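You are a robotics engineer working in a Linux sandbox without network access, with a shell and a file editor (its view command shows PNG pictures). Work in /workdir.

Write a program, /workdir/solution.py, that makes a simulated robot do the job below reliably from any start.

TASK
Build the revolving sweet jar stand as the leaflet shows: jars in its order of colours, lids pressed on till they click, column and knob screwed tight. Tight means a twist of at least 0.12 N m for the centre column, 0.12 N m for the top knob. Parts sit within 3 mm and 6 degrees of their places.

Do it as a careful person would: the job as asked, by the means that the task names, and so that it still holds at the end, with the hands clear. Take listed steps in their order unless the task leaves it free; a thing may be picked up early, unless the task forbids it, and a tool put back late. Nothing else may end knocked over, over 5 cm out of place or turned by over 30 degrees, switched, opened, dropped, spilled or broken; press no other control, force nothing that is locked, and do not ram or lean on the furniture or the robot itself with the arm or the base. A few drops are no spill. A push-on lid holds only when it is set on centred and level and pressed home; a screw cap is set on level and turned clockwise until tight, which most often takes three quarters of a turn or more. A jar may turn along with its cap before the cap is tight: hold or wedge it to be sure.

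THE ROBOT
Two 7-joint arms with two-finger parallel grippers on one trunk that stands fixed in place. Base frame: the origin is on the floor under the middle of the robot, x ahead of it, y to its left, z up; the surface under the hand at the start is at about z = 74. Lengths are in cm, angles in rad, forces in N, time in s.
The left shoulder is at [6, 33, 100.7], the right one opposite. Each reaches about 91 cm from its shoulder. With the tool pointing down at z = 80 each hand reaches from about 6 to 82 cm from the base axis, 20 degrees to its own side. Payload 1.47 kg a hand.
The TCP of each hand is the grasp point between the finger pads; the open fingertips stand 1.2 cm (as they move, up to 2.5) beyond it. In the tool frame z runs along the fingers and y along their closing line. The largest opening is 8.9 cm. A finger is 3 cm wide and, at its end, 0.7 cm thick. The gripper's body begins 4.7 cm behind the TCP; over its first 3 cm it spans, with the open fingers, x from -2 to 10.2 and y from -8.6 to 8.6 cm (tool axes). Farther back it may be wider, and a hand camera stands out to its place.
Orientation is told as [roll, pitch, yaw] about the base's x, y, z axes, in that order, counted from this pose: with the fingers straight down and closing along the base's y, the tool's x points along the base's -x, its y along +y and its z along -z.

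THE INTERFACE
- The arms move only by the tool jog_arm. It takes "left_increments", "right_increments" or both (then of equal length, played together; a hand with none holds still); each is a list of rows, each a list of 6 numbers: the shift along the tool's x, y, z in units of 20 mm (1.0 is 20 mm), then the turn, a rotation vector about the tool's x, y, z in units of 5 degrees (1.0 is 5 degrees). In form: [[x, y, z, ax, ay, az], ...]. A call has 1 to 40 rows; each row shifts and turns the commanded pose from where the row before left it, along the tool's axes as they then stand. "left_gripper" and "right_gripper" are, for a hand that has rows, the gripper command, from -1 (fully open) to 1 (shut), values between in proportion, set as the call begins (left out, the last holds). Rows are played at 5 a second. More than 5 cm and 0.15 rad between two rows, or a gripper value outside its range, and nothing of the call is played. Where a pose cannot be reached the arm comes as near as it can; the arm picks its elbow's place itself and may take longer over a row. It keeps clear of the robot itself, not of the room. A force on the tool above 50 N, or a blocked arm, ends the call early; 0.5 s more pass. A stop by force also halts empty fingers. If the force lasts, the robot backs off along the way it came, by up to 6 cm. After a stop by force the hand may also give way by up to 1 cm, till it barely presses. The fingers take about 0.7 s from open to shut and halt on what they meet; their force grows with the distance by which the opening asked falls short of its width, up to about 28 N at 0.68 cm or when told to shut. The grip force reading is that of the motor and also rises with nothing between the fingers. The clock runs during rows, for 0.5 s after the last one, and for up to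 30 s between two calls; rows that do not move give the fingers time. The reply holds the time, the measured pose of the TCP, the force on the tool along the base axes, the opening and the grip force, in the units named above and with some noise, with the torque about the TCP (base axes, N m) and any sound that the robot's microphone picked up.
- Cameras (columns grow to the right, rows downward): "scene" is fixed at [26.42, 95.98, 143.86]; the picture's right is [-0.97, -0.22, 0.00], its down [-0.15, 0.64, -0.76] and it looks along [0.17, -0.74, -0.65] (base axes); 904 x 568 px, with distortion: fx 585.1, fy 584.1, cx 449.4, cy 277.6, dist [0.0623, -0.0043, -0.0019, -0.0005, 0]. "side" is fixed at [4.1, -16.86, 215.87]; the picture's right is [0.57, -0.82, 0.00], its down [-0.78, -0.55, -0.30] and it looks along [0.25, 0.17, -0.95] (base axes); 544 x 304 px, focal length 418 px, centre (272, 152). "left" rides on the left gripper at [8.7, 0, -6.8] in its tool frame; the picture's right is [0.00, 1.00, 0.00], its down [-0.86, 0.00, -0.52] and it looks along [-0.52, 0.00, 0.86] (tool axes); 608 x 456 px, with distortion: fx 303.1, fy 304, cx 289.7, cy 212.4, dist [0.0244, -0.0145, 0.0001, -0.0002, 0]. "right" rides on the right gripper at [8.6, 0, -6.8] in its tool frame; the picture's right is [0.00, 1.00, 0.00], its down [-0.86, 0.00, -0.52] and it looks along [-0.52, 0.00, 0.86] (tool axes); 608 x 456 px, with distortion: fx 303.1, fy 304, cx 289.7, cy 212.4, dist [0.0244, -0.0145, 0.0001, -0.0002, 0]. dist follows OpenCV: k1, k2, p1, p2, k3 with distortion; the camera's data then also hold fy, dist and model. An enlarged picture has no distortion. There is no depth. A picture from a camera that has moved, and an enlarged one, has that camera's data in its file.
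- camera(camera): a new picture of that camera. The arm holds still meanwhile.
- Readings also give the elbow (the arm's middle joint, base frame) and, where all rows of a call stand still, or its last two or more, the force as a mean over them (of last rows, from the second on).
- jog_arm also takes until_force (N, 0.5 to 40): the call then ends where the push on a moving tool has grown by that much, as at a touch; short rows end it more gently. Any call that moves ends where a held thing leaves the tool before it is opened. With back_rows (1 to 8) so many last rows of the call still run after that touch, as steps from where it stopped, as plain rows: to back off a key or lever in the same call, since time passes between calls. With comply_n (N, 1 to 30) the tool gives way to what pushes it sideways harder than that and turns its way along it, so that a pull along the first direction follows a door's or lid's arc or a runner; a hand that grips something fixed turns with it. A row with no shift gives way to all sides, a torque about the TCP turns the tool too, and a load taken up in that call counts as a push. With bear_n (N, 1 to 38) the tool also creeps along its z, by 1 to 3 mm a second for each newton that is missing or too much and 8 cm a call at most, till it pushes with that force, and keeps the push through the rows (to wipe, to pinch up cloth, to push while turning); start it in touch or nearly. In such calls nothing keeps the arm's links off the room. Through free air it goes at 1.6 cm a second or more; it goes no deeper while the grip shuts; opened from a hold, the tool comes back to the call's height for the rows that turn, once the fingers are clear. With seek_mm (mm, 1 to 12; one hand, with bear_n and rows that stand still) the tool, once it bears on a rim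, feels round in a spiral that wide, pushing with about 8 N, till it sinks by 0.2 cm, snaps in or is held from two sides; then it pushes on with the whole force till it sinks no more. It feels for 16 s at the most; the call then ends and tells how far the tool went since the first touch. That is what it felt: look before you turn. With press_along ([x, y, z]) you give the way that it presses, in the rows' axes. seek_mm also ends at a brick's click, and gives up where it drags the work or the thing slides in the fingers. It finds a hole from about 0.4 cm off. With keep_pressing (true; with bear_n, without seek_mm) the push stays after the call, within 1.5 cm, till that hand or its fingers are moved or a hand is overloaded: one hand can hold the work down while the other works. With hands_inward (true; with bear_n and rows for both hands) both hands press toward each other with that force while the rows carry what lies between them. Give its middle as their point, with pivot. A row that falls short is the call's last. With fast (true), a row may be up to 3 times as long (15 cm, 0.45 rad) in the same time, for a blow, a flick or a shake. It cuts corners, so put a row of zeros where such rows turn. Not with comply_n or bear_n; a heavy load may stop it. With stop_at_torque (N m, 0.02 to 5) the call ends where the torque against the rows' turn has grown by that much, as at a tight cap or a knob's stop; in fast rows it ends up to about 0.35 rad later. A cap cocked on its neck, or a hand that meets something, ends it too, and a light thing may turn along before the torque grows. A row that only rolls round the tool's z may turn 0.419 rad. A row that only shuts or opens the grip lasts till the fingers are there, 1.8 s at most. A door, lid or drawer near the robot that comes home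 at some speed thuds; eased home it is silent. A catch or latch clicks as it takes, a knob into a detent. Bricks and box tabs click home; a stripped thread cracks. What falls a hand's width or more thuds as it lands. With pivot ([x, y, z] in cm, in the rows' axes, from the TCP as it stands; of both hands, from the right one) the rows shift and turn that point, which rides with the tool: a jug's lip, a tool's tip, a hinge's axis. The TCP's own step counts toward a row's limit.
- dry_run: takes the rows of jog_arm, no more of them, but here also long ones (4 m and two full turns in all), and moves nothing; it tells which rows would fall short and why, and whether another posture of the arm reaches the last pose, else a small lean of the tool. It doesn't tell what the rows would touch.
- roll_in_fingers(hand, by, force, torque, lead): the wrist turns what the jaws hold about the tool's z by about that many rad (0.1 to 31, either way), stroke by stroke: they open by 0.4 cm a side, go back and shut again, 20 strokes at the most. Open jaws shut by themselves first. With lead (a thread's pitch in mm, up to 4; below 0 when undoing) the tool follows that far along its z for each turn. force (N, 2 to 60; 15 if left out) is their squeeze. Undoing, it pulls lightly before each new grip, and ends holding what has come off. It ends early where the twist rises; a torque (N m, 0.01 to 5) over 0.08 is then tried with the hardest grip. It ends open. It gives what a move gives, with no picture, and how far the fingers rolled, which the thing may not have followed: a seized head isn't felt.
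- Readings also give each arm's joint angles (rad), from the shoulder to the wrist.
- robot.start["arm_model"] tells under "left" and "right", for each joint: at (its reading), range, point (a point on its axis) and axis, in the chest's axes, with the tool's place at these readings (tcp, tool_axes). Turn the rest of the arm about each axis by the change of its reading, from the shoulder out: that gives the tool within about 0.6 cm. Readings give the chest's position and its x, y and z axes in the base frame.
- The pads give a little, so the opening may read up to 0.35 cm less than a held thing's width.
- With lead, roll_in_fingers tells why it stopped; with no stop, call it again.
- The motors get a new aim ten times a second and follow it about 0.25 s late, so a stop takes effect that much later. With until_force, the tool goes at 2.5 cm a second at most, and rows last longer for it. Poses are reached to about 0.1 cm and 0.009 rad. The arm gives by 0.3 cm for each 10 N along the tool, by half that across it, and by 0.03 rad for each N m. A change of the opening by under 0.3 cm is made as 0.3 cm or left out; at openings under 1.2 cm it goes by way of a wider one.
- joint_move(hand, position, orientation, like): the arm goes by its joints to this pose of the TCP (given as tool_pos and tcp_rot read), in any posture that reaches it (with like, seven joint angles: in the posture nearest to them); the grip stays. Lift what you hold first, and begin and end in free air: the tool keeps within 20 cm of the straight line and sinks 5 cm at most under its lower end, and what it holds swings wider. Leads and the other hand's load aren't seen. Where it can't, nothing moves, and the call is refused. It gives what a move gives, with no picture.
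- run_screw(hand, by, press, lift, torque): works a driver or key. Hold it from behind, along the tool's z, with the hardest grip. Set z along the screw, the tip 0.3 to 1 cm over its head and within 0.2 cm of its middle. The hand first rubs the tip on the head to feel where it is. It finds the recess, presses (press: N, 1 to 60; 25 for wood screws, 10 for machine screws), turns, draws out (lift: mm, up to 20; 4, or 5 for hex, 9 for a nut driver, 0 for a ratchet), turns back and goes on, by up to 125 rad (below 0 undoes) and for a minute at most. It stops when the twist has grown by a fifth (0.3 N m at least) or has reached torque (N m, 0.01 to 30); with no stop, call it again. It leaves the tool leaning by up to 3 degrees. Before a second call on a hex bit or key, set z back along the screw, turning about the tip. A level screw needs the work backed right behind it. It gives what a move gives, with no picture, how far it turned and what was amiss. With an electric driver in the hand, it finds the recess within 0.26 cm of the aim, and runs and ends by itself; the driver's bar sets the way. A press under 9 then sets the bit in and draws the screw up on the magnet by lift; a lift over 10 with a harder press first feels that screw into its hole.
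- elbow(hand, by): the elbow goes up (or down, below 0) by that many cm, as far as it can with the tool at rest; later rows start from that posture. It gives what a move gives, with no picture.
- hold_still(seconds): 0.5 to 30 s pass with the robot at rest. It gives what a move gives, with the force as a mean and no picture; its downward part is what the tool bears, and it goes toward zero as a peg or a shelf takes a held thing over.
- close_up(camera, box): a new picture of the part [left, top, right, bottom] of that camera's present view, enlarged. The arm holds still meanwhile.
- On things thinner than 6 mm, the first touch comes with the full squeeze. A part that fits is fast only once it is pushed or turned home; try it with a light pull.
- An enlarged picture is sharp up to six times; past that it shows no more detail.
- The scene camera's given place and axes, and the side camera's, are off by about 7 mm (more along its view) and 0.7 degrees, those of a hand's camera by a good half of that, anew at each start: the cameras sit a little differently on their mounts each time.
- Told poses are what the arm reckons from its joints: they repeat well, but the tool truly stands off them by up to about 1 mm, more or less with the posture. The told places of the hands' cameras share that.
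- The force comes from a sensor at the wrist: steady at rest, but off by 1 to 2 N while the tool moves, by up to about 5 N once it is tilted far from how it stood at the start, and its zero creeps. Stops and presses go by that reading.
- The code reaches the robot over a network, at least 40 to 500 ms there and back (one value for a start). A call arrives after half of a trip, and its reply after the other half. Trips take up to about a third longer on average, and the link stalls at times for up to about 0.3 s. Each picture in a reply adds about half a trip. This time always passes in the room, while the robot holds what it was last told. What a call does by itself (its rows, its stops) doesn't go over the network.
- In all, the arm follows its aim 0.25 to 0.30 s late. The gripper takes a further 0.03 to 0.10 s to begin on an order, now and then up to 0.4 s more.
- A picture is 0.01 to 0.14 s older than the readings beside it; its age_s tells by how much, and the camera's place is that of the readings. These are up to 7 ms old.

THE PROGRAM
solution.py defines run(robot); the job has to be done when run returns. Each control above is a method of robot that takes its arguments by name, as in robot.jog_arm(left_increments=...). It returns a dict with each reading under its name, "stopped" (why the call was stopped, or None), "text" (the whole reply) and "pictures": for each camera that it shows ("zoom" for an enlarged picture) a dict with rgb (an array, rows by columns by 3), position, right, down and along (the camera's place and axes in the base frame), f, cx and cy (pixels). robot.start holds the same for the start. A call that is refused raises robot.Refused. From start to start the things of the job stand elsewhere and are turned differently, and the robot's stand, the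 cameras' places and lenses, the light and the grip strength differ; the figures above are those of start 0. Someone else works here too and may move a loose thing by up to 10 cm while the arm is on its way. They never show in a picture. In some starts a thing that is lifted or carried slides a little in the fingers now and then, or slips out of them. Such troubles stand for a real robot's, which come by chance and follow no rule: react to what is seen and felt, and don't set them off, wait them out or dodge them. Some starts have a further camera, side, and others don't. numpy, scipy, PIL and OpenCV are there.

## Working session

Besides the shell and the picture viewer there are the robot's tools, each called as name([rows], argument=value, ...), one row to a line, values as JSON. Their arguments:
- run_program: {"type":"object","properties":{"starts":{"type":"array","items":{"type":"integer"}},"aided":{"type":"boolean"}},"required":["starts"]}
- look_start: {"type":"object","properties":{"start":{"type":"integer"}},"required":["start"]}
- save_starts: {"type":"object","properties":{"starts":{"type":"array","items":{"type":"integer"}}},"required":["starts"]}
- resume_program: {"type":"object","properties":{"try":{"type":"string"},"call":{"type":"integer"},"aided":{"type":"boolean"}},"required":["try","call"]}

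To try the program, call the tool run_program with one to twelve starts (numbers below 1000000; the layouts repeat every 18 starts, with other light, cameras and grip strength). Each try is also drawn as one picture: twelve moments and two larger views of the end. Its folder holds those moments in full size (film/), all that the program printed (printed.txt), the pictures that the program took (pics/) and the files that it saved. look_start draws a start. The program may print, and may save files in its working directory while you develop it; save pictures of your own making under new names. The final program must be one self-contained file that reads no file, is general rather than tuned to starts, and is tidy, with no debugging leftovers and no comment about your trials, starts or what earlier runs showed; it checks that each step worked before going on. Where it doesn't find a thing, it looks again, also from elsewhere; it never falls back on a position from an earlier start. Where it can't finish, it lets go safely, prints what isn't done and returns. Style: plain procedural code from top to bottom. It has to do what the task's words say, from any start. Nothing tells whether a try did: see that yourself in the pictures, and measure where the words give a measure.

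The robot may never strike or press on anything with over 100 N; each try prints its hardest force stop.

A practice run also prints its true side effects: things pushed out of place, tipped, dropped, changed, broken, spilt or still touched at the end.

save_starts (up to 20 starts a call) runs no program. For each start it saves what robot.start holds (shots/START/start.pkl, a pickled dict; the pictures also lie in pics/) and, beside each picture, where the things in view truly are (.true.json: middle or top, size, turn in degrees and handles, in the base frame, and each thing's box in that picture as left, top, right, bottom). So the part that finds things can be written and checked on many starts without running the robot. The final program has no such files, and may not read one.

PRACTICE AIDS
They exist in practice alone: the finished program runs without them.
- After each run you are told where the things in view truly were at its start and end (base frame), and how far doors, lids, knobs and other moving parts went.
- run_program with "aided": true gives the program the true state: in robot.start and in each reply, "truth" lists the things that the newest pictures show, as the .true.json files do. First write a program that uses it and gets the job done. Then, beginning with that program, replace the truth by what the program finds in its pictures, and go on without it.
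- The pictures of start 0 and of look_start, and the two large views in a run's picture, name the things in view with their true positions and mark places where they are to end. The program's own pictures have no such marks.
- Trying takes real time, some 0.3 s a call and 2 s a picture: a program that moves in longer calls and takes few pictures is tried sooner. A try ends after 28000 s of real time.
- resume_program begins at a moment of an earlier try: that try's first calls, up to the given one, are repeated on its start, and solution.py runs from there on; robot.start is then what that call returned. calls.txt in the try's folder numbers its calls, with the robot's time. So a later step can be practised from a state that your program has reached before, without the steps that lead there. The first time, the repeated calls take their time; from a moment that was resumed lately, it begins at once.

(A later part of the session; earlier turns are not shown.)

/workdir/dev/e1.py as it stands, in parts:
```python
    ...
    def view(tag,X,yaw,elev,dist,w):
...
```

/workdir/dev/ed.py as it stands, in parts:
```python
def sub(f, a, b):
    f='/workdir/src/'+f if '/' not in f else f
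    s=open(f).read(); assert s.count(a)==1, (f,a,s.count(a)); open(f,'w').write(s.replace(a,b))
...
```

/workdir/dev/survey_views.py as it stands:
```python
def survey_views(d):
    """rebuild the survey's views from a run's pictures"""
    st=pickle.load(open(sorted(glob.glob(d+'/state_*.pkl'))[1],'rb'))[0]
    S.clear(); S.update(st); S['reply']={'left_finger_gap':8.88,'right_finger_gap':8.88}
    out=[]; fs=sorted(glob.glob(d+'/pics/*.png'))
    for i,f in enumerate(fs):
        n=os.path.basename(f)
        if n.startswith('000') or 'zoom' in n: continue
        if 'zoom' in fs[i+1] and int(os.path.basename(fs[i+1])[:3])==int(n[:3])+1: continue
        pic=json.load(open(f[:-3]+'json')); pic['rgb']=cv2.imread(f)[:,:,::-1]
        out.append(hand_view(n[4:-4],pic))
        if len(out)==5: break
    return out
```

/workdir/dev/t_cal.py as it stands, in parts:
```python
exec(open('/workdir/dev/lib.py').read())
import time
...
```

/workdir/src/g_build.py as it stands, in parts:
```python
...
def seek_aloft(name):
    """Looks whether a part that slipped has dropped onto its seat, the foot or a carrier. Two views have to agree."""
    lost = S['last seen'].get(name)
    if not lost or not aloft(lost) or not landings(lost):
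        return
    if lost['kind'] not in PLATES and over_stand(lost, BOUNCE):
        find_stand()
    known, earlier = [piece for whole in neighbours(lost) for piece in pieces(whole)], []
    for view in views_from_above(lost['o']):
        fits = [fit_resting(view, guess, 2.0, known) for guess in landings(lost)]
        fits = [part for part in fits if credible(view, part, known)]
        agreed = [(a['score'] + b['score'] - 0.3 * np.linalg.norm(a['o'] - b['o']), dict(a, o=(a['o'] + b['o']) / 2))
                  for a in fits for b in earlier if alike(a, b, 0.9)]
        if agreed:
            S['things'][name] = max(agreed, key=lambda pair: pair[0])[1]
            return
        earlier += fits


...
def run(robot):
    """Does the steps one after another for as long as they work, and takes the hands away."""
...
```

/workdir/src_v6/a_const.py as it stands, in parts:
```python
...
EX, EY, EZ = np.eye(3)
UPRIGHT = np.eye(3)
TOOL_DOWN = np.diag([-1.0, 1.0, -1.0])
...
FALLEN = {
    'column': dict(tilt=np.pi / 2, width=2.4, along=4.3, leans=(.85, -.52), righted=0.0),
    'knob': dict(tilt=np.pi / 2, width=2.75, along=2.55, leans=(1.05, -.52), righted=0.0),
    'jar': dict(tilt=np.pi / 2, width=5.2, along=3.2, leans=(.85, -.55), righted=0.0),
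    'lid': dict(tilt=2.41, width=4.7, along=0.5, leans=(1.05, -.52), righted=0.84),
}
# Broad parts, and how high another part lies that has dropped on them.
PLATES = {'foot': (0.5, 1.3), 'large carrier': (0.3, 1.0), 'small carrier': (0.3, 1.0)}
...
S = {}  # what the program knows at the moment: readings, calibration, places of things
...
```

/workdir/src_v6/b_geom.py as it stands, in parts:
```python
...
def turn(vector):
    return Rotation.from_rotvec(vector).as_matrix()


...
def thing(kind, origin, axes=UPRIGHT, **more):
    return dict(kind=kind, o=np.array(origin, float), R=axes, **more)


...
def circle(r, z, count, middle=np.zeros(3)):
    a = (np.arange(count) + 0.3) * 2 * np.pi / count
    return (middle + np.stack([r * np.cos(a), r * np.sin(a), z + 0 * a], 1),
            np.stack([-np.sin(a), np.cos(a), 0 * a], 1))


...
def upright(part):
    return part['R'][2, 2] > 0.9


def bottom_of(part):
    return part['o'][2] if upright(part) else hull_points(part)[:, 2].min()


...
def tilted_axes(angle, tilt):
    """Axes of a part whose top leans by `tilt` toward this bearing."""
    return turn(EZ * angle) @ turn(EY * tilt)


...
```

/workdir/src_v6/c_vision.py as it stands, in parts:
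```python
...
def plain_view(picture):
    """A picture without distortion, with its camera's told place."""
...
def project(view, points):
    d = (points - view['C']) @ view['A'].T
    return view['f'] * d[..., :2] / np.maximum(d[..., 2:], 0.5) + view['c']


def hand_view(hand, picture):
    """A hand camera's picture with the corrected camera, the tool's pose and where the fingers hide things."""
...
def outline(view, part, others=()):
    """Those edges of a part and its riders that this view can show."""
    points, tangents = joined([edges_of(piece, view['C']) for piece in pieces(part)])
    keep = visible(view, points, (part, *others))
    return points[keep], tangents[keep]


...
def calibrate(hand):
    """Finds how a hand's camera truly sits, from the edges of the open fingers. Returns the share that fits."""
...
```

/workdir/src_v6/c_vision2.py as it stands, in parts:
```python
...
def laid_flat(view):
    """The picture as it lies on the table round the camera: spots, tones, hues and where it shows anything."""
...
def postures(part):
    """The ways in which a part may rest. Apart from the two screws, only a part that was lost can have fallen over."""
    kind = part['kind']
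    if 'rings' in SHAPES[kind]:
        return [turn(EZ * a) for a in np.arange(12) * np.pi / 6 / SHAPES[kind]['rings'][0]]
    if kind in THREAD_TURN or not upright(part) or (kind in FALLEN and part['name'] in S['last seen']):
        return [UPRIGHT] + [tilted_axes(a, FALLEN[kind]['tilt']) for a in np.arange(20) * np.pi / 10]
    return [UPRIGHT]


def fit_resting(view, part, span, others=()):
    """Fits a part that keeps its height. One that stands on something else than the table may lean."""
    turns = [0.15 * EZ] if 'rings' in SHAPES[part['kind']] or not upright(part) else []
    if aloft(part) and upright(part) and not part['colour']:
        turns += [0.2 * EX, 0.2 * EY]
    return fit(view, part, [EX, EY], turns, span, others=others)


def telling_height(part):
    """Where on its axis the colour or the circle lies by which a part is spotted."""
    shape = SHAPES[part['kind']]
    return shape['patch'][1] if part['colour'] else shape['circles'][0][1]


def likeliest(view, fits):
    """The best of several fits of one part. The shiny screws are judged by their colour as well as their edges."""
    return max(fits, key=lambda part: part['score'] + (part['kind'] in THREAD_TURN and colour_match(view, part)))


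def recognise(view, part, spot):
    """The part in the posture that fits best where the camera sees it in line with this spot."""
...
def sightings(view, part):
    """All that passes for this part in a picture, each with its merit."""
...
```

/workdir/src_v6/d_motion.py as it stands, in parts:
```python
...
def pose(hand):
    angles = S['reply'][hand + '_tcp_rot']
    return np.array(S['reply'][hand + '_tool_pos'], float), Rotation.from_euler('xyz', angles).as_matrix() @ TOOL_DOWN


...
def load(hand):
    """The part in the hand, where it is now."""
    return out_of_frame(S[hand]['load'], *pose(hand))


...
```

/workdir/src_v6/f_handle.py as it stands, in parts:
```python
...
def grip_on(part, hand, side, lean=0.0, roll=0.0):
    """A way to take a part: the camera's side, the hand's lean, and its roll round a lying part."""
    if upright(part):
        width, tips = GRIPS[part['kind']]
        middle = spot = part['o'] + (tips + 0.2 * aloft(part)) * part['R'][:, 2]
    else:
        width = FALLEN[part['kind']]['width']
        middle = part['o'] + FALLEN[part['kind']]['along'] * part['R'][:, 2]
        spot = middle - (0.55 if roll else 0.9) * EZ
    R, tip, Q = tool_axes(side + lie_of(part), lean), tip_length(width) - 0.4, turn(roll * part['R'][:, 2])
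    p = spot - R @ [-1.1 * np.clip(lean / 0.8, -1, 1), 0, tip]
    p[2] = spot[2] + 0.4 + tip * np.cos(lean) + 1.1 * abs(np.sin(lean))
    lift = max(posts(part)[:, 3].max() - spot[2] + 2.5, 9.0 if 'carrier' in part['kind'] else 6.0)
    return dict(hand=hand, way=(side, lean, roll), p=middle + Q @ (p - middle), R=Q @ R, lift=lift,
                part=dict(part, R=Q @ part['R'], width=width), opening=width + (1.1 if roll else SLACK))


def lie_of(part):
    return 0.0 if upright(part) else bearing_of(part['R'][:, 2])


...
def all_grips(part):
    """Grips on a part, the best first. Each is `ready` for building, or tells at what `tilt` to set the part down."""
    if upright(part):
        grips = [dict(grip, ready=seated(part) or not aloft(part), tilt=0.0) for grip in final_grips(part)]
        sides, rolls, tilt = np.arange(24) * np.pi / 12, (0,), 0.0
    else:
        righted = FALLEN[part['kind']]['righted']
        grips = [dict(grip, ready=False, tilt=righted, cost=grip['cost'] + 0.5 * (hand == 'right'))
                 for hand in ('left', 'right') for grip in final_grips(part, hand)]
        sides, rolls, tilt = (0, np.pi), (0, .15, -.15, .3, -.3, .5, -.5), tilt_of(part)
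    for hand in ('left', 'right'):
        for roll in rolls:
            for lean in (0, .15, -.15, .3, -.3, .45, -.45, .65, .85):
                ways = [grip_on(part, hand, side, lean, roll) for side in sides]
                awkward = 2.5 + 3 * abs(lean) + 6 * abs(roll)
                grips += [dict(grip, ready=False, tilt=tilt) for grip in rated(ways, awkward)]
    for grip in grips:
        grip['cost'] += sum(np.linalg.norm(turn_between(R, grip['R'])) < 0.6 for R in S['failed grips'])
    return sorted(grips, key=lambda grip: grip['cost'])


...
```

View /workdir/v/m115.png

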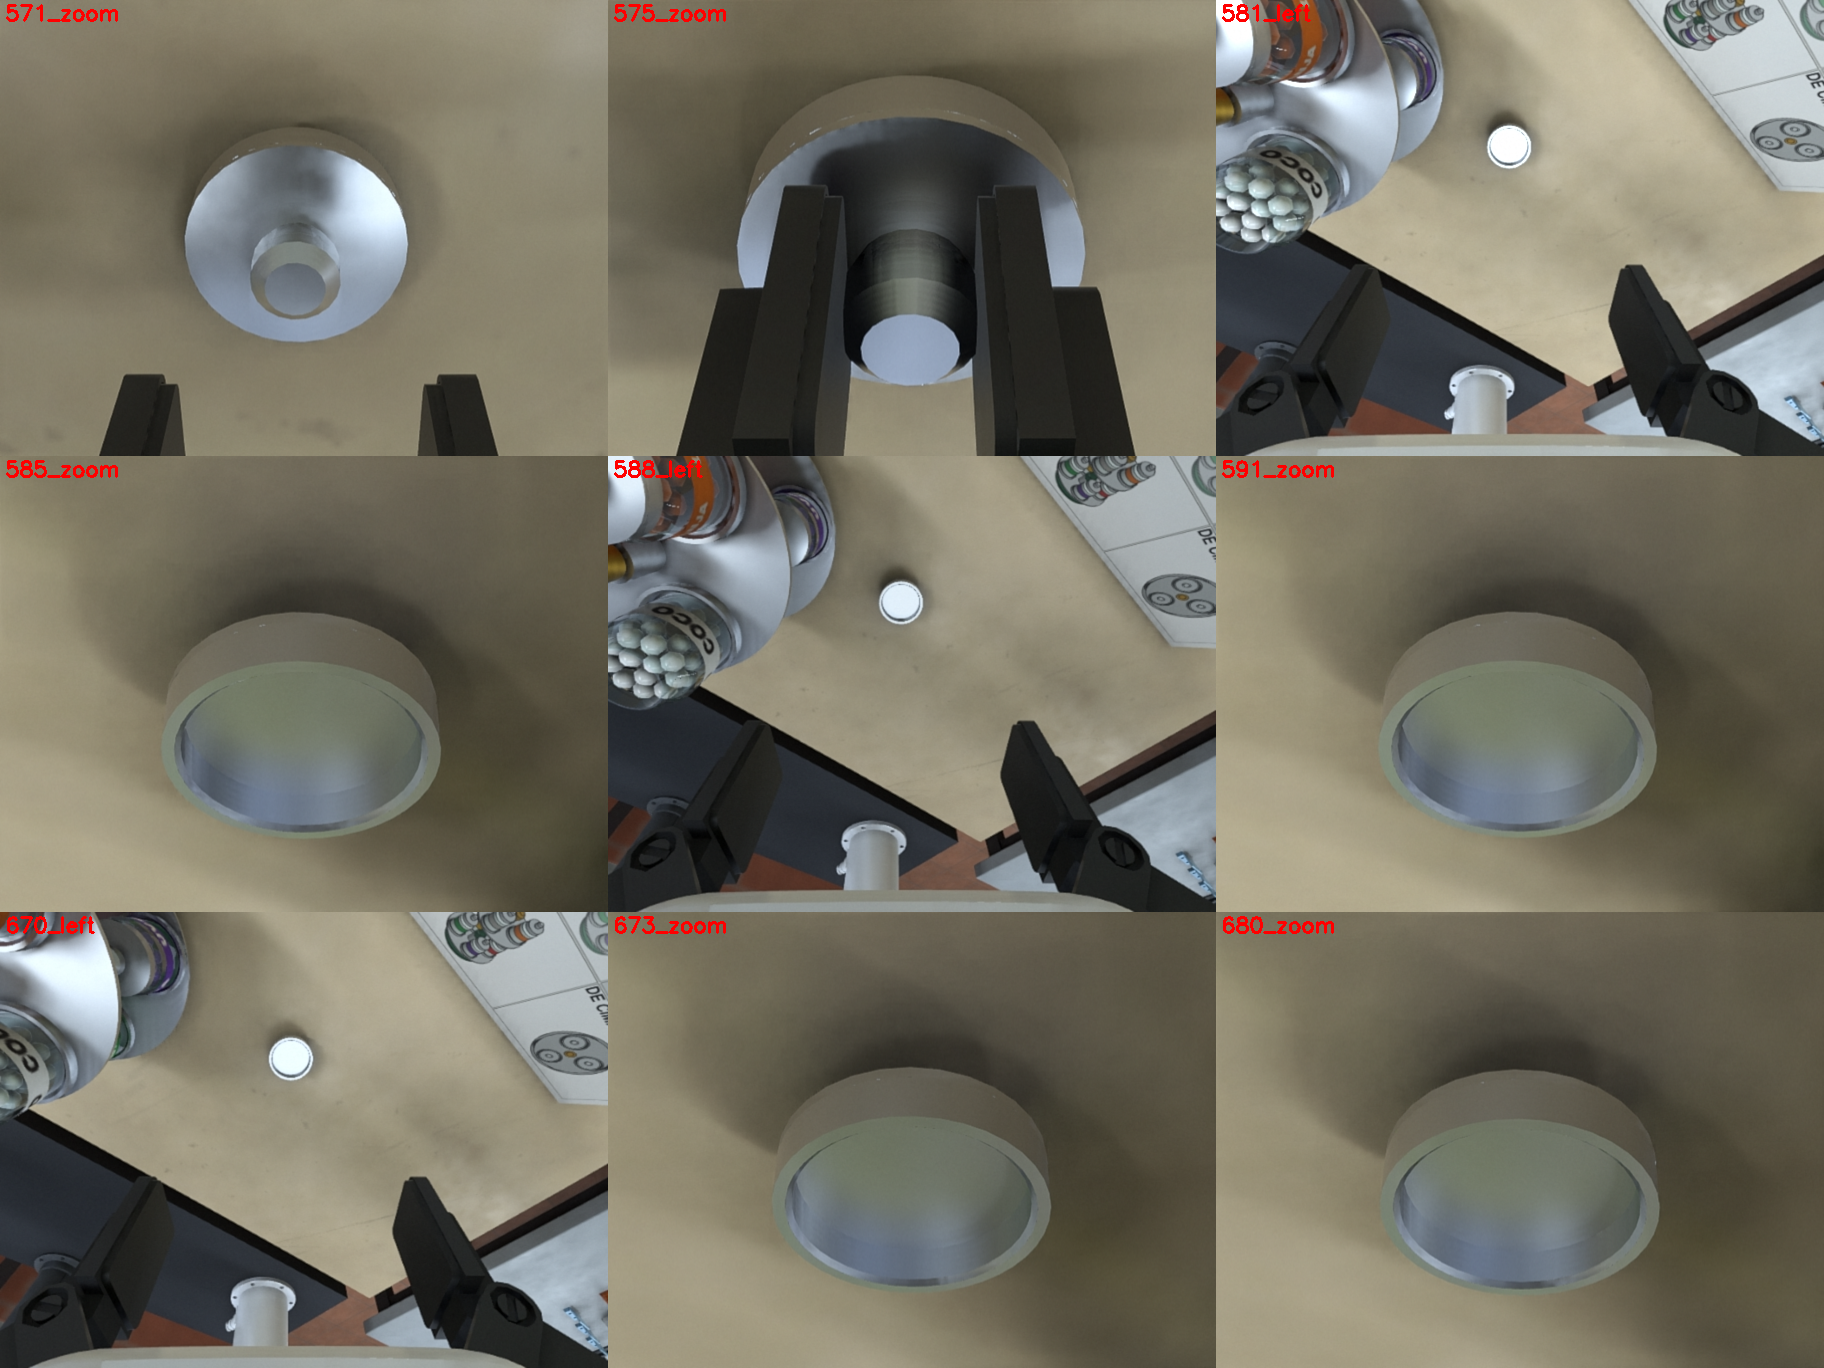

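```bash
cd /workdir && cat dev/lib.py; cat dev/debug.py; cat dev/mk.py; ls dev; ls runs/034_start115/pics | head -20; cat runs/034_start115/pics/585_zoom.json
```

```text
import sys,os,glob,pickle,json
import numpy as np, cv2
SRC=''.join(open(f).read() for f in sorted(glob.glob('/workdir/src/*.py')))
exec(SRC)
np.set_printoptions(suppress=True, linewidth=200, precision=3)

def load_fit(f):
    v, *rest = pickle.load(open(f, 'rb'))
    v.update(rgb=cv2.imdecode(v['jpg'], 1), fingers=cv2.imdecode(v['fing'], 0), cache={})
    return (v, *rest)
def layout(s):
    import re
    txt=open('/workdir/layouts.txt').read().split('== ')[1:][s%18]; out=[]
    for l in txt.split('\n')[1:]:
        m=re.match(r'\s+([a-z ]+) \[([^\]]*)\] \[[^\]]*\] (\S+) (\S+)',l)
        if m: out.append((m[1],np.array(eval('['+m[2]+']')),float(m[3]),float(m[4])))
    return out


# ======================= DEV ONLY
import pickle, time, traceback
np.set_printoptions(suppress=True, linewidth=200, precision=2)
DBG = dict(step=0, n=0, calls=0, truth=[], quiet=0, t0=time.time())
_act, _fit, _hand_view, _run, _do, _spot, _recognise = act, fit, hand_view, run, do, spot_missing, recognise
LOG = open('log.txt', 'w')
def log(*a): print('[%d|%.0fs]' % (DBG['calls'], S['reply']['time_s']), *a, file=LOG, flush=True)
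class Counted:
    def __init__(s, r): s._r = r
    def __getattr__(s, n):
        v = getattr(s._r, n)
        if n in ('start', 'Refused'): return v
        def f(**k):
            DBG['calls'] += 1
            r = v(**k)
            if r.get('truth'): DBG['truth'] = r['truth']
            if n == 'dry_run' and any('fall short' in key for key in r): log('DRY', r['text'][:300])
            return r
        return f
def act(control, **k):
    r = _act(control, **k)
    h = k.get('hand') or ('left' if 'left_increments' in k else 'right')
    skip = ('time_s', 'left_', 'right_', 'chest', 'left joints allow', 'right joints allow')
    extra = [l for l in r['text'].split('\n') if l and not l.startswith(skip)]
    opts = {a.replace(h + '_', ''): round(b, 2) for a, b in k.items() if 'increments' not in a and a != 'hand'}
    w, e, bend, roll = arm_shape(h, *pose(h))
    log(control[:4], h[0], len(k.get(h + '_increments', [])), opts or '', r[h + '_tool_pos'], r[h + '_tcp_rot'], 'F', r[h + '_force'], 'gap', r[h + '_finger_gap'], 'q7 %.2f/%.2f' % (r[h + '_joint angles'][6], roll), 'el %.0f/%.0f' % (r[h + '_elbow'][2], e[2]), extra or '')
    return r
def hand_view(hand, picture):
    v = _hand_view(hand, picture); v['call'] = DBG['calls']
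    return v
def overlay(view, parts, others=()):
    im = view['rgb'][:, :, ::-1].copy()
    for part, col in parts:
        for u in project(view, outline(view, part, others)[0]):
            cv2.circle(im, tuple(int(a) for a in np.round(u * 8)), 7, col, -1, cv2.LINE_AA, 3)
    return im
def true_error(part):
    key = {'large carrier': 'large', 'small carrier': 'small', 'jar': 'sweet jar'}.get(part['kind'], part['kind'])
    c = [t for t in DBG['truth'] if key in t['name']]
    if not c: return ''
    t = min(c, key=lambda t: np.linalg.norm(t['centre'] - middle_of(part)))
    if np.linalg.norm(t['centre'] - middle_of(part)) > 6: return 'ERR?'
    return 'ERR %s tilt %s yaw %s' % (middle_of(part) - t['centre'], t.get('tilt'), t.get('yaw'))
def fit(view, part, shifts, turns=(), span=1.0, swing=0.0, others=(), pivot=None):
    r = _fit(view, part, shifts, turns, span, swing, others)
    if DBG['quiet']: return r
    DBG['n'] += 1
    name = 'f%03d_c%d_%s' % (DBG['n'], view.get('call', 0), part['kind'].replace(' ', ''))
    log('fit', name, 'o', r['o'], 'd', r['o'] - part['o'], 'axis', r['R'][:, 2], 'yaw %.1f' % np.degrees(bearing_of(r['R'][:, 0])), 'score %.2f' % r['score'], true_error(r))
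    im = overlay(view, [(r, (255, 0, 0))], others); cv2.putText(im, '%s %.2f' % (name, r['score']), (5, 20), 0, .6, (0, 0, 255), 2)
    cv2.imwrite(name + '.jpg', im, [cv2.IMWRITE_JPEG_QUALITY, 80])
    pickle.dump((dict({k: v for k, v in view.items() if k not in ('rgb', 'cache', 'fingers')}, gap=gap(view['hand']), truth=DBG['truth'], jpg=cv2.imencode('.jpg', view['rgb'], [cv2.IMWRITE_JPEG_QUALITY, 95])[1], fing=cv2.imencode('.png', view['fingers'])[1]), part, shifts, turns, span, swing, others, pivot, r), open(name + '.pkl', 'wb'))
    return r
def recognise(view, part, spot):
    DBG['quiet'] += 1; r = _recognise(view, part, spot); DBG['quiet'] -= 1
    if not DBG['quiet']: log('recognise', r['o'], r['R'][:, 2], 'score %.2f' % r['score'])
    return r
def spot_missing(views):
    before = set(S['things'])
    DBG['quiet'] += 1; _spot(views); DBG['quiet'] -= 1
    log('SPOTTED', ' | '.join('%s %.0f,%.0f %.2f' % (n, *p['o'][:2], p['score']) for n, p in S['things'].items() if n not in before), 'MISSING', [n for n, _, _ in PARTS if n not in S['things'] and n not in S['used']])
    for v in views:
        pickle.dump({k: x for k, x in v.items() if k != 'cache'}, open('w%03d.pkl' % v['call'], 'wb')) if len(views) == 1 else None
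_check_load = check_load
def check_load(hand, *more):
    a = S[hand]['load']; w0 = load(hand); _check_load(hand, *more); b = S[hand]['load']
    log('LOAD', a['name'], 'slid(tool)', middle_of(b) - middle_of(a), 'rot', turn_between(a['R'], b['R']), 'before', true_error(w0), 'after', true_error(load(hand)))
_lose = lose
def lose(part, *a):
    log('LOSE', part['name'], part['o'], S['reply'].get('heard'), 'since lift %.1f' % (S['reply']['time_s'] - DBG.get('lift', 0))); _lose(part, *a)
_pick_up = pick_up
def pick_up(grip):
    log('GRIP', grip['part']['name'], grip['hand'], np.array(grip['way']), grip['ready'], grip['tilt'], 'cost %.2f' % grip['cost'])
    try: _pick_up(grip)
    finally: DBG['lift'] = S['reply']['time_s']
def do(step, *a):
    log('STEP', step.__name__, a, 'real %.0fs cpu %.0fs' % (time.time() - DBG['t0'], time.process_time()))
    pickle.dump(({k: v for k, v in S.items() if k not in ('robot', 'reply', 'seat')}, DBG['calls'], DBG['step']), open('state_%04d.pkl' % DBG['calls'], 'wb')); DBG['step'] += 1
    def wrapped(*a):
        try: step(*a)
        except Exception as e:
            log('TROUBLE', repr(e)); raise
    return _do(wrapped, *a)
def run(robot):
    _run(Counted(robot))
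    log('END real %.0fs' % (time.time() - DBG['t0']))
"""mk.py [state.pkl [experiment.py]] -> solution.py"""
import sys,glob,base64,zlib
src=''.join(open(f).read() for f in sorted(glob.glob('/workdir/src/*.py')))+open('/workdir/dev/debug.py').read()
if len(sys.argv)>2 and sys.argv[1]=='-': src+=open(sys.argv[2]).read()
elif len(sys.argv)>1:
    blob=base64.b85encode(zlib.compress(open(sys.argv[1],'rb').read())).decode()
    src+='''
import base64, zlib
def run(robot):
    state, calls, done = (pickle.loads(zlib.decompress(base64.b85decode(%r))) + (None,))[:3]
    S.clear(); S.update(state, robot=Counted(robot), reply=robot.start); DBG['calls'] = calls
    for k, v in (('clicked', False), ('slid', False), ('seat', None)): S.setdefault(k, v)
    S['reply'] = S['robot'].hold_still(seconds=0.5)
    resumed(done)
    log('END')
def resumed(done):
    to_do = leaflet_steps()[done:]; DBG['step'] = done
    while to_do and do(*to_do[0][1:]): to_do.pop(0)
    print('left:', [t[0] for t in to_do])
'''%blob
    if len(sys.argv)>2: src+=open(sys.argv[2]).read()
open('/workdir/solution.py','w').write(src)
L.npy
audit.py
ba1.py
ba2.py
base0.py
cal.pkl
colstat.py
d0.npy
debug.py
e1.py
e10.py
e11.py
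e12.py
e13.py
e14.py
e15.py
e16.py
e17.py
e18.py
e19.py
e2.py
e3.py
e4.py
e5.py
e6.py
e7.py
e8.py
e9.py
ed.py
ehelp.py
fing1.py
fing2.py
geo1.py
ik0.py
joint.py
lg.py
lib.py
mk.py
sheet.py
survey_views.py
t_6.py
t_anew.py
t_cal.py
t_cand.py
t_fallen.py
t_hue.py
t_lay.py
t_over.py
t_place.py
t_plan.py
t_screw.py
t_slide.py
t_span.py
t_survey.py
vis0.py
vote.py
warp.py
000_left.json
000_left.png
000_right.json
000_right.png
000_scene.json
000_scene.png
000_side.json
000_side.png
007_right.json
007_right.png
008_zoom.json
008_zoom.png
009_zoom.json
009_zoom.png
010_right.json
010_right.png
013_right.json
013_right.png
019_left.json
019_left.png
{"position": [37.28, -11.42, 85.22], "right": [-0.6307, 0.776, -0.0025], "down": [0.3746, 0.3073, 0.8748], "along": [0.6796, 0.5508, -0.4845], "f": 867.7, "cx": 318.6, "cy": 439.8, "age_s": 0.017}
```

```bash
cd /workdir && ls runs/034_start115/pics | sed -n 17,30p | tr '\n' ' '; cat dev/t_fallen.py; cat > dev/replay.py <<'E'
exec(open('/workdir/dev/lib.py').read())
from PIL import Image
def pic(run, name):
    d=json.load(open(f'/workdir/runs/{run}/pics/{name}.json')); d['rgb']=np.array(Image.open(f'/workdir/runs/{run}/pics/{name}.png')); return d
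def setup(run):
    """calibrates the left camera from a clean run's pictures"""
    names=sorted(os.path.basename(f)[:-4] for f in glob.glob(f'/workdir/runs/{run}/pics/*.png'))
    i=[k for k,n in enumerate(names) if n.endswith('left') and names[k+1].endswith('zoom') and names[k+2].endswith('zoom')][0]
    q=[pic(run,n) for n in names[i:i+3]]
    st=pickle.load(open('/workdir/shots/%s/start.pkl'%run.split('start')[1],'rb'))
    S.update(reply=st,table=74.0,things={},used=[],mistakes=[],leaflet=np.zeros((0,4)),left={}); S['last seen']={}
    p,R=pose('left'); v=plain_view(st['pictures']['left']); mount=(v['C']-p)@R; axes=v['A']@R
    v=plain_view(q[0]); R=v['A'].T@axes; p=v['C']-R@mount
    S['reply']=dict(st,left_tool_pos=p,left_tcp_rot=Rotation.from_matrix(R@TOOL_DOWN).as_euler('xyz'))
    class M:
        def camera(s,camera): return {'pictures':{'left':q.pop(0)}}
        def close_up(s,**k): return {'pictures':{'zoom':q.pop(0)}}
    S['robot']=M(); print('cal',calibrate('left'),S['left']['offset'])
def hv(run,name,g):
    S['reply']['left_finger_gap']=g
    return hand_view('left',pic(run,name))
def ov(view, part, text=''):
    im = view['rgb'][:, :, ::-1].copy()
    for u in project(view, outline(view, part)[0]):
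        cv2.circle(im, tuple(int(a) for a in np.round(u * 8)), 9, (255,0,0), -1, cv2.LINE_AA, 3)
    cv2.putText(im,'%s %.2f'%(text,part['score']),(5,20),0,.7,(0,0,255),2); return im
E
```

```text
013_right.json 013_right.png 019_left.json 019_left.png 020_zoom.json 020_zoom.png 021_zoom.json 021_zoom.png 022_left.json 022_left.png 026_left.json 026_left.png 029_left.json 029_left.png exec(open('dev/lib.py').read())
import time
st=pickle.load(open('runs/022_start7/state_0234.pkl','rb'))[0]; S.update(st)
ims=[]
for n,name,kind,col,near in ((48,'green jar','jar','green',(63.9,37.8)),(51,'green jar','jar','green',(63.9,37.8)),(147,'green jar','jar','green',(63.9,37.8)),(127,'green jar','jar','green',(63.9,37.8)),(88,'white jar','jar','white',(55.2,-4.9)),(91,'white jar','jar','white',(55.2,-4.9)),(147,'lid 2','lid',None,(66,16)),(169,'lid 2','lid',None,(66,16))):
    v=pickle.load(open(f'runs/022_start7/w{n:03d}.pkl','rb')); v['cache']={}
    t=time.time()
    spots=likely_spots(v,kind,col)
    print(n,name,[(round(m,2),s[:2].round(0).tolist()) for m,s in spots][:6])
    spots=[s for m,s in spots if apart(s,near)<9]
    if not spots: spots=[np.r_[near,74]]
    r=recognise(v,thing(kind,spots[0],name=name,colour=col),spots[0])
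    print('   ',middle_of(r),r['R'][:,2],'%.2f'%r['score'],'%.1fs'%(time.time()-t),[(t['centre'],t.get('tilt'),t.get('yaw')) for t in v['truth'] if apart(t['centre'],near)<2])
    K=4; im=cv2.resize(v['rgb'][:,:,::-1],None,fx=K,fy=K,interpolation=cv2.INTER_CUBIC)
    for u in project(v,outline(v,r)[0]): cv2.circle(im,tuple(((u+.5)*K).astype(int).tolist()),2,(255,0,0),-1)
    u=(project(v,middle_of(r))*K).astype(int); ims.append(cv2.copyMakeBorder(im,200,200,200,200,0)[u[1]:u[1]+400,u[0]:u[0]+400])
cv2.imwrite('/tmp/a.png',np.vstack([np.hstack(ims[:4]),np.hstack(ims[4:])]))
```

save_starts(starts=[115])

```text
shots/115: start.pkl, pics/000_scene.true.json, pics/000_right.true.json, pics/000_left.true.json, pics/000_side.true.json
```

```bash
cd /workdir && cat > /tmp/t.py <<'E'
exec(open('/workdir/dev/replay.py').read())
run='034_start115'; setup(run)
laid_flat(hv(run,'022_left',8.88))
lid=thing('lid',np.zeros(3),name='lid 1',colour=None); S['last seen']['lid 1']=lid
ims=[]
for w,z in (('581_left','585_zoom'),('588_left','591_zoom'),('670_left','673_zoom'),('677_left','680_zoom')):
    v=hv(run,w,8.88); f=sightings(v,lid); print([(g['o'],g['R'][:,2],round(g['score'],2)) for g in f])
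    g=max(f,key=lambda g:g['merit'])
    v=hv(run,z,6.3); r=fit_resting(v,g,2.0); print('  ',r['o'],r['R'][:,2],r['score'])
    middles = [guess['o'] + telling_height(g) * guess['R'][:, 2] for guess in (g, r)]
    rr=[recognise(v,g,m) for m in middles]
    for x in rr: print('     ',x['o'],x['R'][:,2],x['score'])
    ims.append(np.hstack([ov(v,r),ov(v,likeliest(v,[r]+rr))]))
cv2.imwrite('/tmp/a.png',np.vstack(ims[::2]))
E
python3 /tmp/t.py
```

```text
Traceback (most recent call last):
  File "/tmp/t.py", line 2, in <module>
    run='034_start115'; setup(run)
                        ~~~~~^^^^^
  File "<string>", line 8, in setup
IndexError: list index out of range
```

View /tmp/a.png

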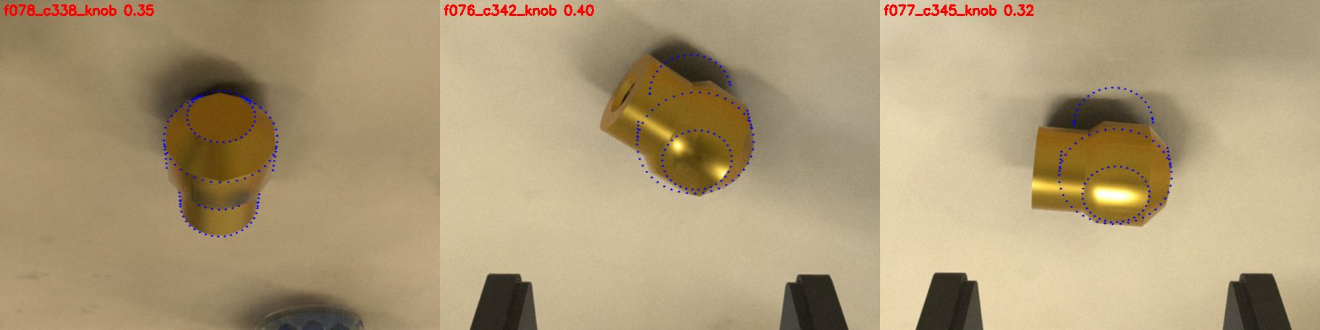

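```bash
cd /workdir && sed -i 's/enumerate(names) if n.endswith/enumerate(names[:-2]) if n.endswith/' dev/replay.py && python3 /tmp/t.py
```

```text
cal 0.9038461538461539 [ 0.096  0.235 -0.626  0.003  0.005 -0.001]
[(array([46.356, -4.151, 76.322]), array([-0.519, -0.421, -0.744]), 0.86)]
   [46.305 -4.286 76.322] [-0.502 -0.44  -0.744] 0.2262056042027745
      [47.588 -3.281 74.   ] [0. 0. 1.] 0.42694786169960264
      [45.248 -4.892 76.322] [ 0.58   0.331 -0.744] 0.394699159956416
[(array([46.357, -4.152, 76.322]), array([-0.471, -0.473, -0.744]), 0.84)]
   [46.276 -4.322 76.322] [-0.503 -0.439 -0.744] 0.2812935183768349
      [47.545 -3.349 74.   ] [0. 0. 1.] 0.4177812400306611
      [47.519 -3.367 74.   ] [0. 0. 1.] 0.4129326345488154
[(array([46.309, -4.163, 76.322]), array([-0.497, -0.446, -0.744]), 0.87)]
   [46.3   -4.306 76.322] [-0.499 -0.444 -0.744] 0.2545348649809161
      [47.519 -3.243 74.   ] [0. 0. 1.] 0.42189636293327165
      [47.504 -3.251 74.   ] [0. 0. 1.] 0.4342539917671804
[(array([46.353, -4.152, 76.322]), array([-0.511, -0.43 , -0.744]), 0.88)]
   [46.282 -4.282 76.322] [-0.506 -0.436 -0.744] 0.2448417760620422
      [47.56  -3.263 74.   ] [0. 0. 1.] 0.4581352126818138
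      [47.54  -3.273 74.   ] [0. 0. 1.] 0.4428049500989408
```

View /tmp/a.png

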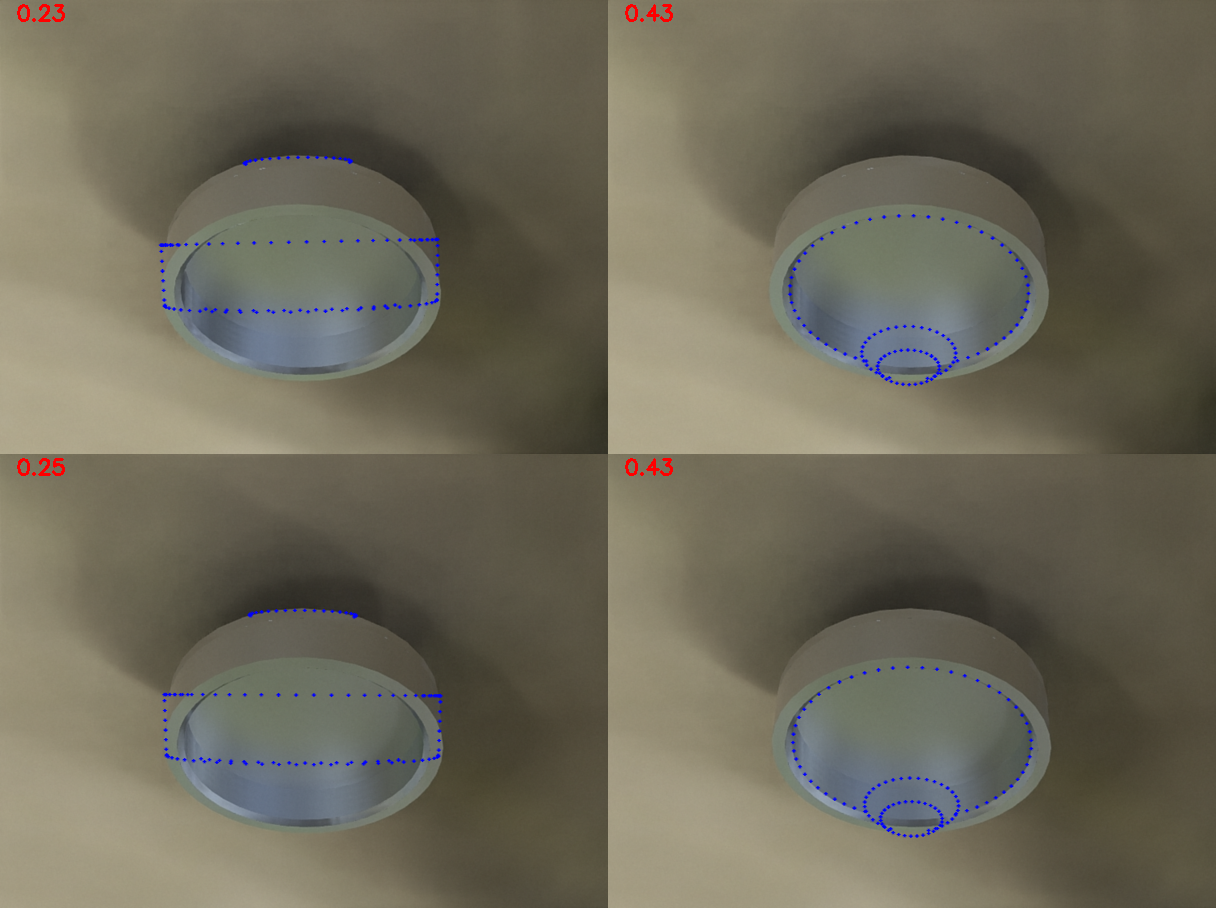

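```bash
cd /workdir && cat dev/ed.py && python3 - <<'E'
exec(open('dev/ed.py').read())
sub('a_const.py',"""# Broad parts, and how high""","""HEADSTAND = 3.11  # the tilt of a lid that has landed on its knob
# Broad parts, and how high""")
sub('b_geom.py',"""def bottom_of(part):""","""def on_its_head(part):
    return part['R'][2, 2] < -0.95


def bottom_of(part):""")
sub('c_vision2.py',"""        return [UPRIGHT] + [tilted_axes(a, FALLEN[kind]['tilt']) for a in np.arange(20) * np.pi / 10]
""","""        lying = [tilted_axes(a, FALLEN[kind]['tilt']) for a in np.arange(20) * np.pi / 10]
        return [UPRIGHT, *lying, tilted_axes(0, HEADSTAND)] if kind == 'lid' else [UPRIGHT, *lying]
""")
sub('f_handle.py',"""its roll round a lying part.\"\"\"
    if upright(part):""","""its roll round a lying part.\"\"\"
    if on_its_head(part):  # it is to be tipped over the way that raises the camera
        part = dict(part, R=tilted_axes(side, HEADSTAND))
    if upright(part):""")
sub('f_handle.py',"""    return 0.0 if upright(part) else bearing_of""","""    return 0.0 if upright(part) or on_its_head(part) else bearing_of""")
sub('f_handle.py',"""        sides, rolls, tilt = np.arange(24) * np.pi / 12, (0,), 0.0
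    else:""","""        sides, rolls, tilt = np.arange(24) * np.pi / 12, (0,), 0.0
    elif on_its_head(part):
        grips, sides, rolls, tilt = [], np.arange(24) * np.pi / 12, (0,), FALLEN[part['kind']]['tilt']
    else:""")
E
python3 /tmp/t.py; ls -d runs/*_start7 runs/*_start25; ls runs/*_start25/state* runs/02[5-9]_start7/state* 2>/dev/null | tail -8; python3 -c "
import json
for t in json.load(open('shots/115/pics/000_scene.true.json'))[:20] if isinstance(json.load(open('shots/115/pics/000_scene.true.json')),list) else []: print(t['name'],t.get('centre'))"
```

```text
def sub(f, a, b):
    f='/workdir/src/'+f if '/' not in f else f
    s=open(f).read(); assert s.count(a)==1, (f,a,s.count(a)); open(f,'w').write(s.replace(a,b))
def fn(f, name, new):
    """replace a whole top-level function"""
    import re
    f='/workdir/src/'+f; s=open(f).read(); i=s.index('def %s('%name)
    m=re.search(r'\n\n\n(?=\S)',s[i:]); j=i+m.start() if m else len(s.rstrip('\n'))
    open(f,'w').write(s[:i]+new.strip('\n')+s[j:] if new else s[:i]+s[j+3:])
cal 0.9038461538461539 [ 0.096  0.235 -0.626  0.003  0.005 -0.001]
[(array([46.356, -4.151, 76.322]), array([-0.519, -0.421, -0.744]), 0.86)]
   [46.305 -4.286 76.322] [-0.502 -0.44  -0.744] 0.2262056042027745
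      [46.094 -4.441 76.617] [ 0.032 -0.    -1.   ] 0.5879387612015168
      [46.094 -4.441 76.617] [ 0.032 -0.001 -1.   ] 0.5750543515631378
[(array([46.357, -4.152, 76.322]), array([-0.471, -0.473, -0.744]), 0.84)]
   [46.276 -4.322 76.322] [-0.503 -0.439 -0.744] 0.2812935183768349
      [46.062 -4.469 76.617] [ 0.031 -0.005 -1.   ] 0.5903947462211028
      [46.063 -4.469 76.617] [ 0.031 -0.005 -1.   ] 0.6126728511770454
[(array([46.309, -4.163, 76.322]), array([-0.497, -0.446, -0.744]), 0.87)]
   [46.3   -4.306 76.322] [-0.499 -0.444 -0.744] 0.2545348649809161
      [46.089 -4.461 76.617] [ 0.032 -0.001 -1.   ] 0.5419091498478458
      [46.09  -4.461 76.617] [ 0.032 -0.001 -1.   ] 0.5418592581675649
[(array([46.353, -4.152, 76.322]), array([-0.511, -0.43 , -0.744]), 0.88)]
   [46.282 -4.282 76.322] [-0.506 -0.436 -0.744] 0.2448417760620422
      [46.079 -4.448 76.617] [ 0.032 -0.    -1.   ] 0.5602864859832288
      [46.079 -4.447 76.617] [ 0.032 -0.001 -1.   ] 0.5450830418599676
runs/006_start25
runs/006_start7
runs/021_start7
runs/022_start7
runs/023_start7
runs/024_start7
runs/030_start7
runs/031_start7
runs/032_start7
runs/033_start7
```

View /tmp/a.png

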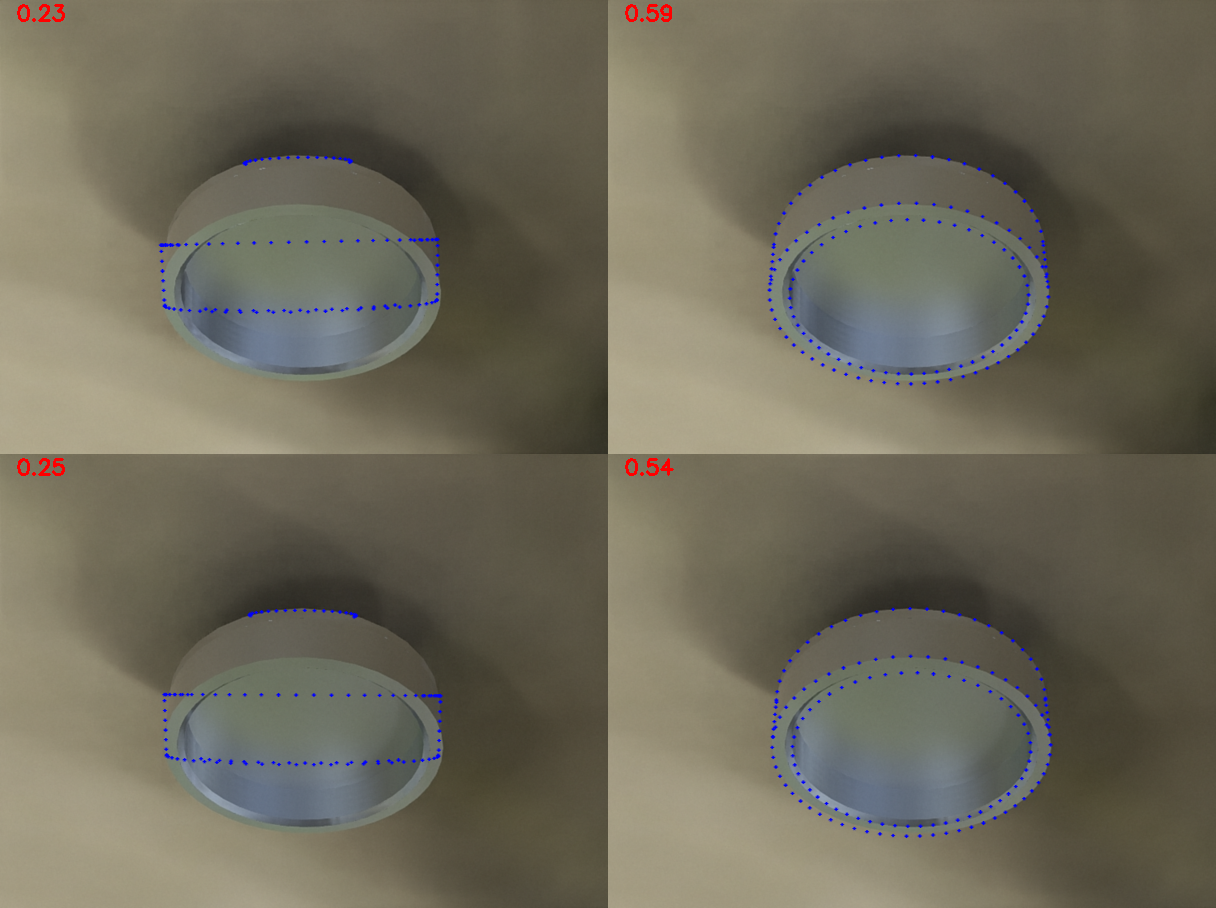

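```bash
cd /workdir && python3 - <<'E'
exec(open('dev/ed.py').read())
sub('a_const.py',"""HEADSTAND = 3.11  # the tilt of a lid that has landed on its knob
""","")
sub('c_vision2.py',"tilted_axes(0, HEADSTAND)","turn(np.pi * EY)")
sub('f_handle.py',"tilted_axes(side, HEADSTAND)","tilted_axes(side, np.pi - 0.02)")
E
python3 /tmp/t.py; grep STEP runs/030_start7/log.txt | tail -6; python3 - <<'E'
import json,pickle
d=json.load(open('shots/115/pics/000_scene.true.json'))
print(type(d)); 
L=d if isinstance(d,list) else d.get('things',d)
for t in L: print(t['name'],t.get('centre'))
E
```

```text
cal 0.9038461538461539 [ 0.096  0.235 -0.626  0.003  0.005 -0.001]
[(array([46.356, -4.151, 76.322]), array([-0.519, -0.421, -0.744]), 0.86)]
   [46.305 -4.286 76.322] [-0.502 -0.44  -0.744] 0.2262056042027745
      [46.089 -4.449 76.6  ] [ 0. -0. -1.] 0.6834423919805939
      [46.088 -4.448 76.6  ] [ 0.  0. -1.] 0.6967390511958292
[(array([46.357, -4.152, 76.322]), array([-0.471, -0.473, -0.744]), 0.84)]
   [46.276 -4.322 76.322] [-0.503 -0.439 -0.744] 0.2812935183768349
      [46.052 -4.475 76.6  ] [ 0. -0. -1.] 0.6953807443410498
      [46.052 -4.476 76.6  ] [ 0.  0. -1.] 0.6940547138598003
[(array([46.309, -4.163, 76.322]), array([-0.497, -0.446, -0.744]), 0.87)]
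   [46.3   -4.306 76.322] [-0.499 -0.444 -0.744] 0.2545348649809161
      [46.082 -4.468 76.6  ] [ 0.  0. -1.] 0.7069673903794069
      [46.082 -4.468 76.6  ] [ 0.  0. -1.] 0.7076496510444215
[(array([46.147, -4.35 , 76.6  ]), array([ 0.,  0., -1.]), 0.89)]
   [46.071 -4.454 76.6  ] [ 0.  0. -1.] 0.7118565724447908
      [46.071 -4.454 76.6  ] [ 0.  0. -1.] 0.7075346543268421
      [46.071 -4.454 76.6  ] [ 0.  0. -1.] 0.7013487789956154
[237|526s] STEP press_lid ('large carrier', 2) real 665s cpu 41s
[243|538s] STEP add_lid ('large carrier', 3) real 686s cpu 41s
[280|615s] STEP press_lid ('large carrier', 3) real 755s cpu 43s
[286|627s] STEP add_bearing ('upper bearing',) real 773s cpu 43s
[331|706s] STEP add_carrier ('small carrier',) real 845s cpu 46s
[426|986s] STEP park ('left',) real 1175s cpu 154s
<class 'dict'>
jar stand foot [41.8, 12.3, 77.8]
thrust bearing [55.1, 31.4, 74.5]
large jar carrier [41.1, 36.1, 75.5]
red sweet jar [35.6, 59.9, 77.1]
yellow sweet jar [24.5, -7.0, 77.1]
green sweet jar [57.8, 44.4, 77.1]
purple sweet jar [26.6, -23.2, 77.1]
thrust bearing [26.1, 9.5, 74.5]
small jar carrier [41.7, -14.8, 75.5]
orange sweet jar [26.0, 41.2, 77.1]
blue sweet jar [56.9, -27.9, 77.1]
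white sweet jar [37.4, -30.6, 77.1]
centre column [60.8, 19.8, 75.6]
top knob [58.2, -14.0, 75.3]
jar lid [44.0, 56.0, 75.3]
jar lid [23.3, 26.4, 75.3]
```

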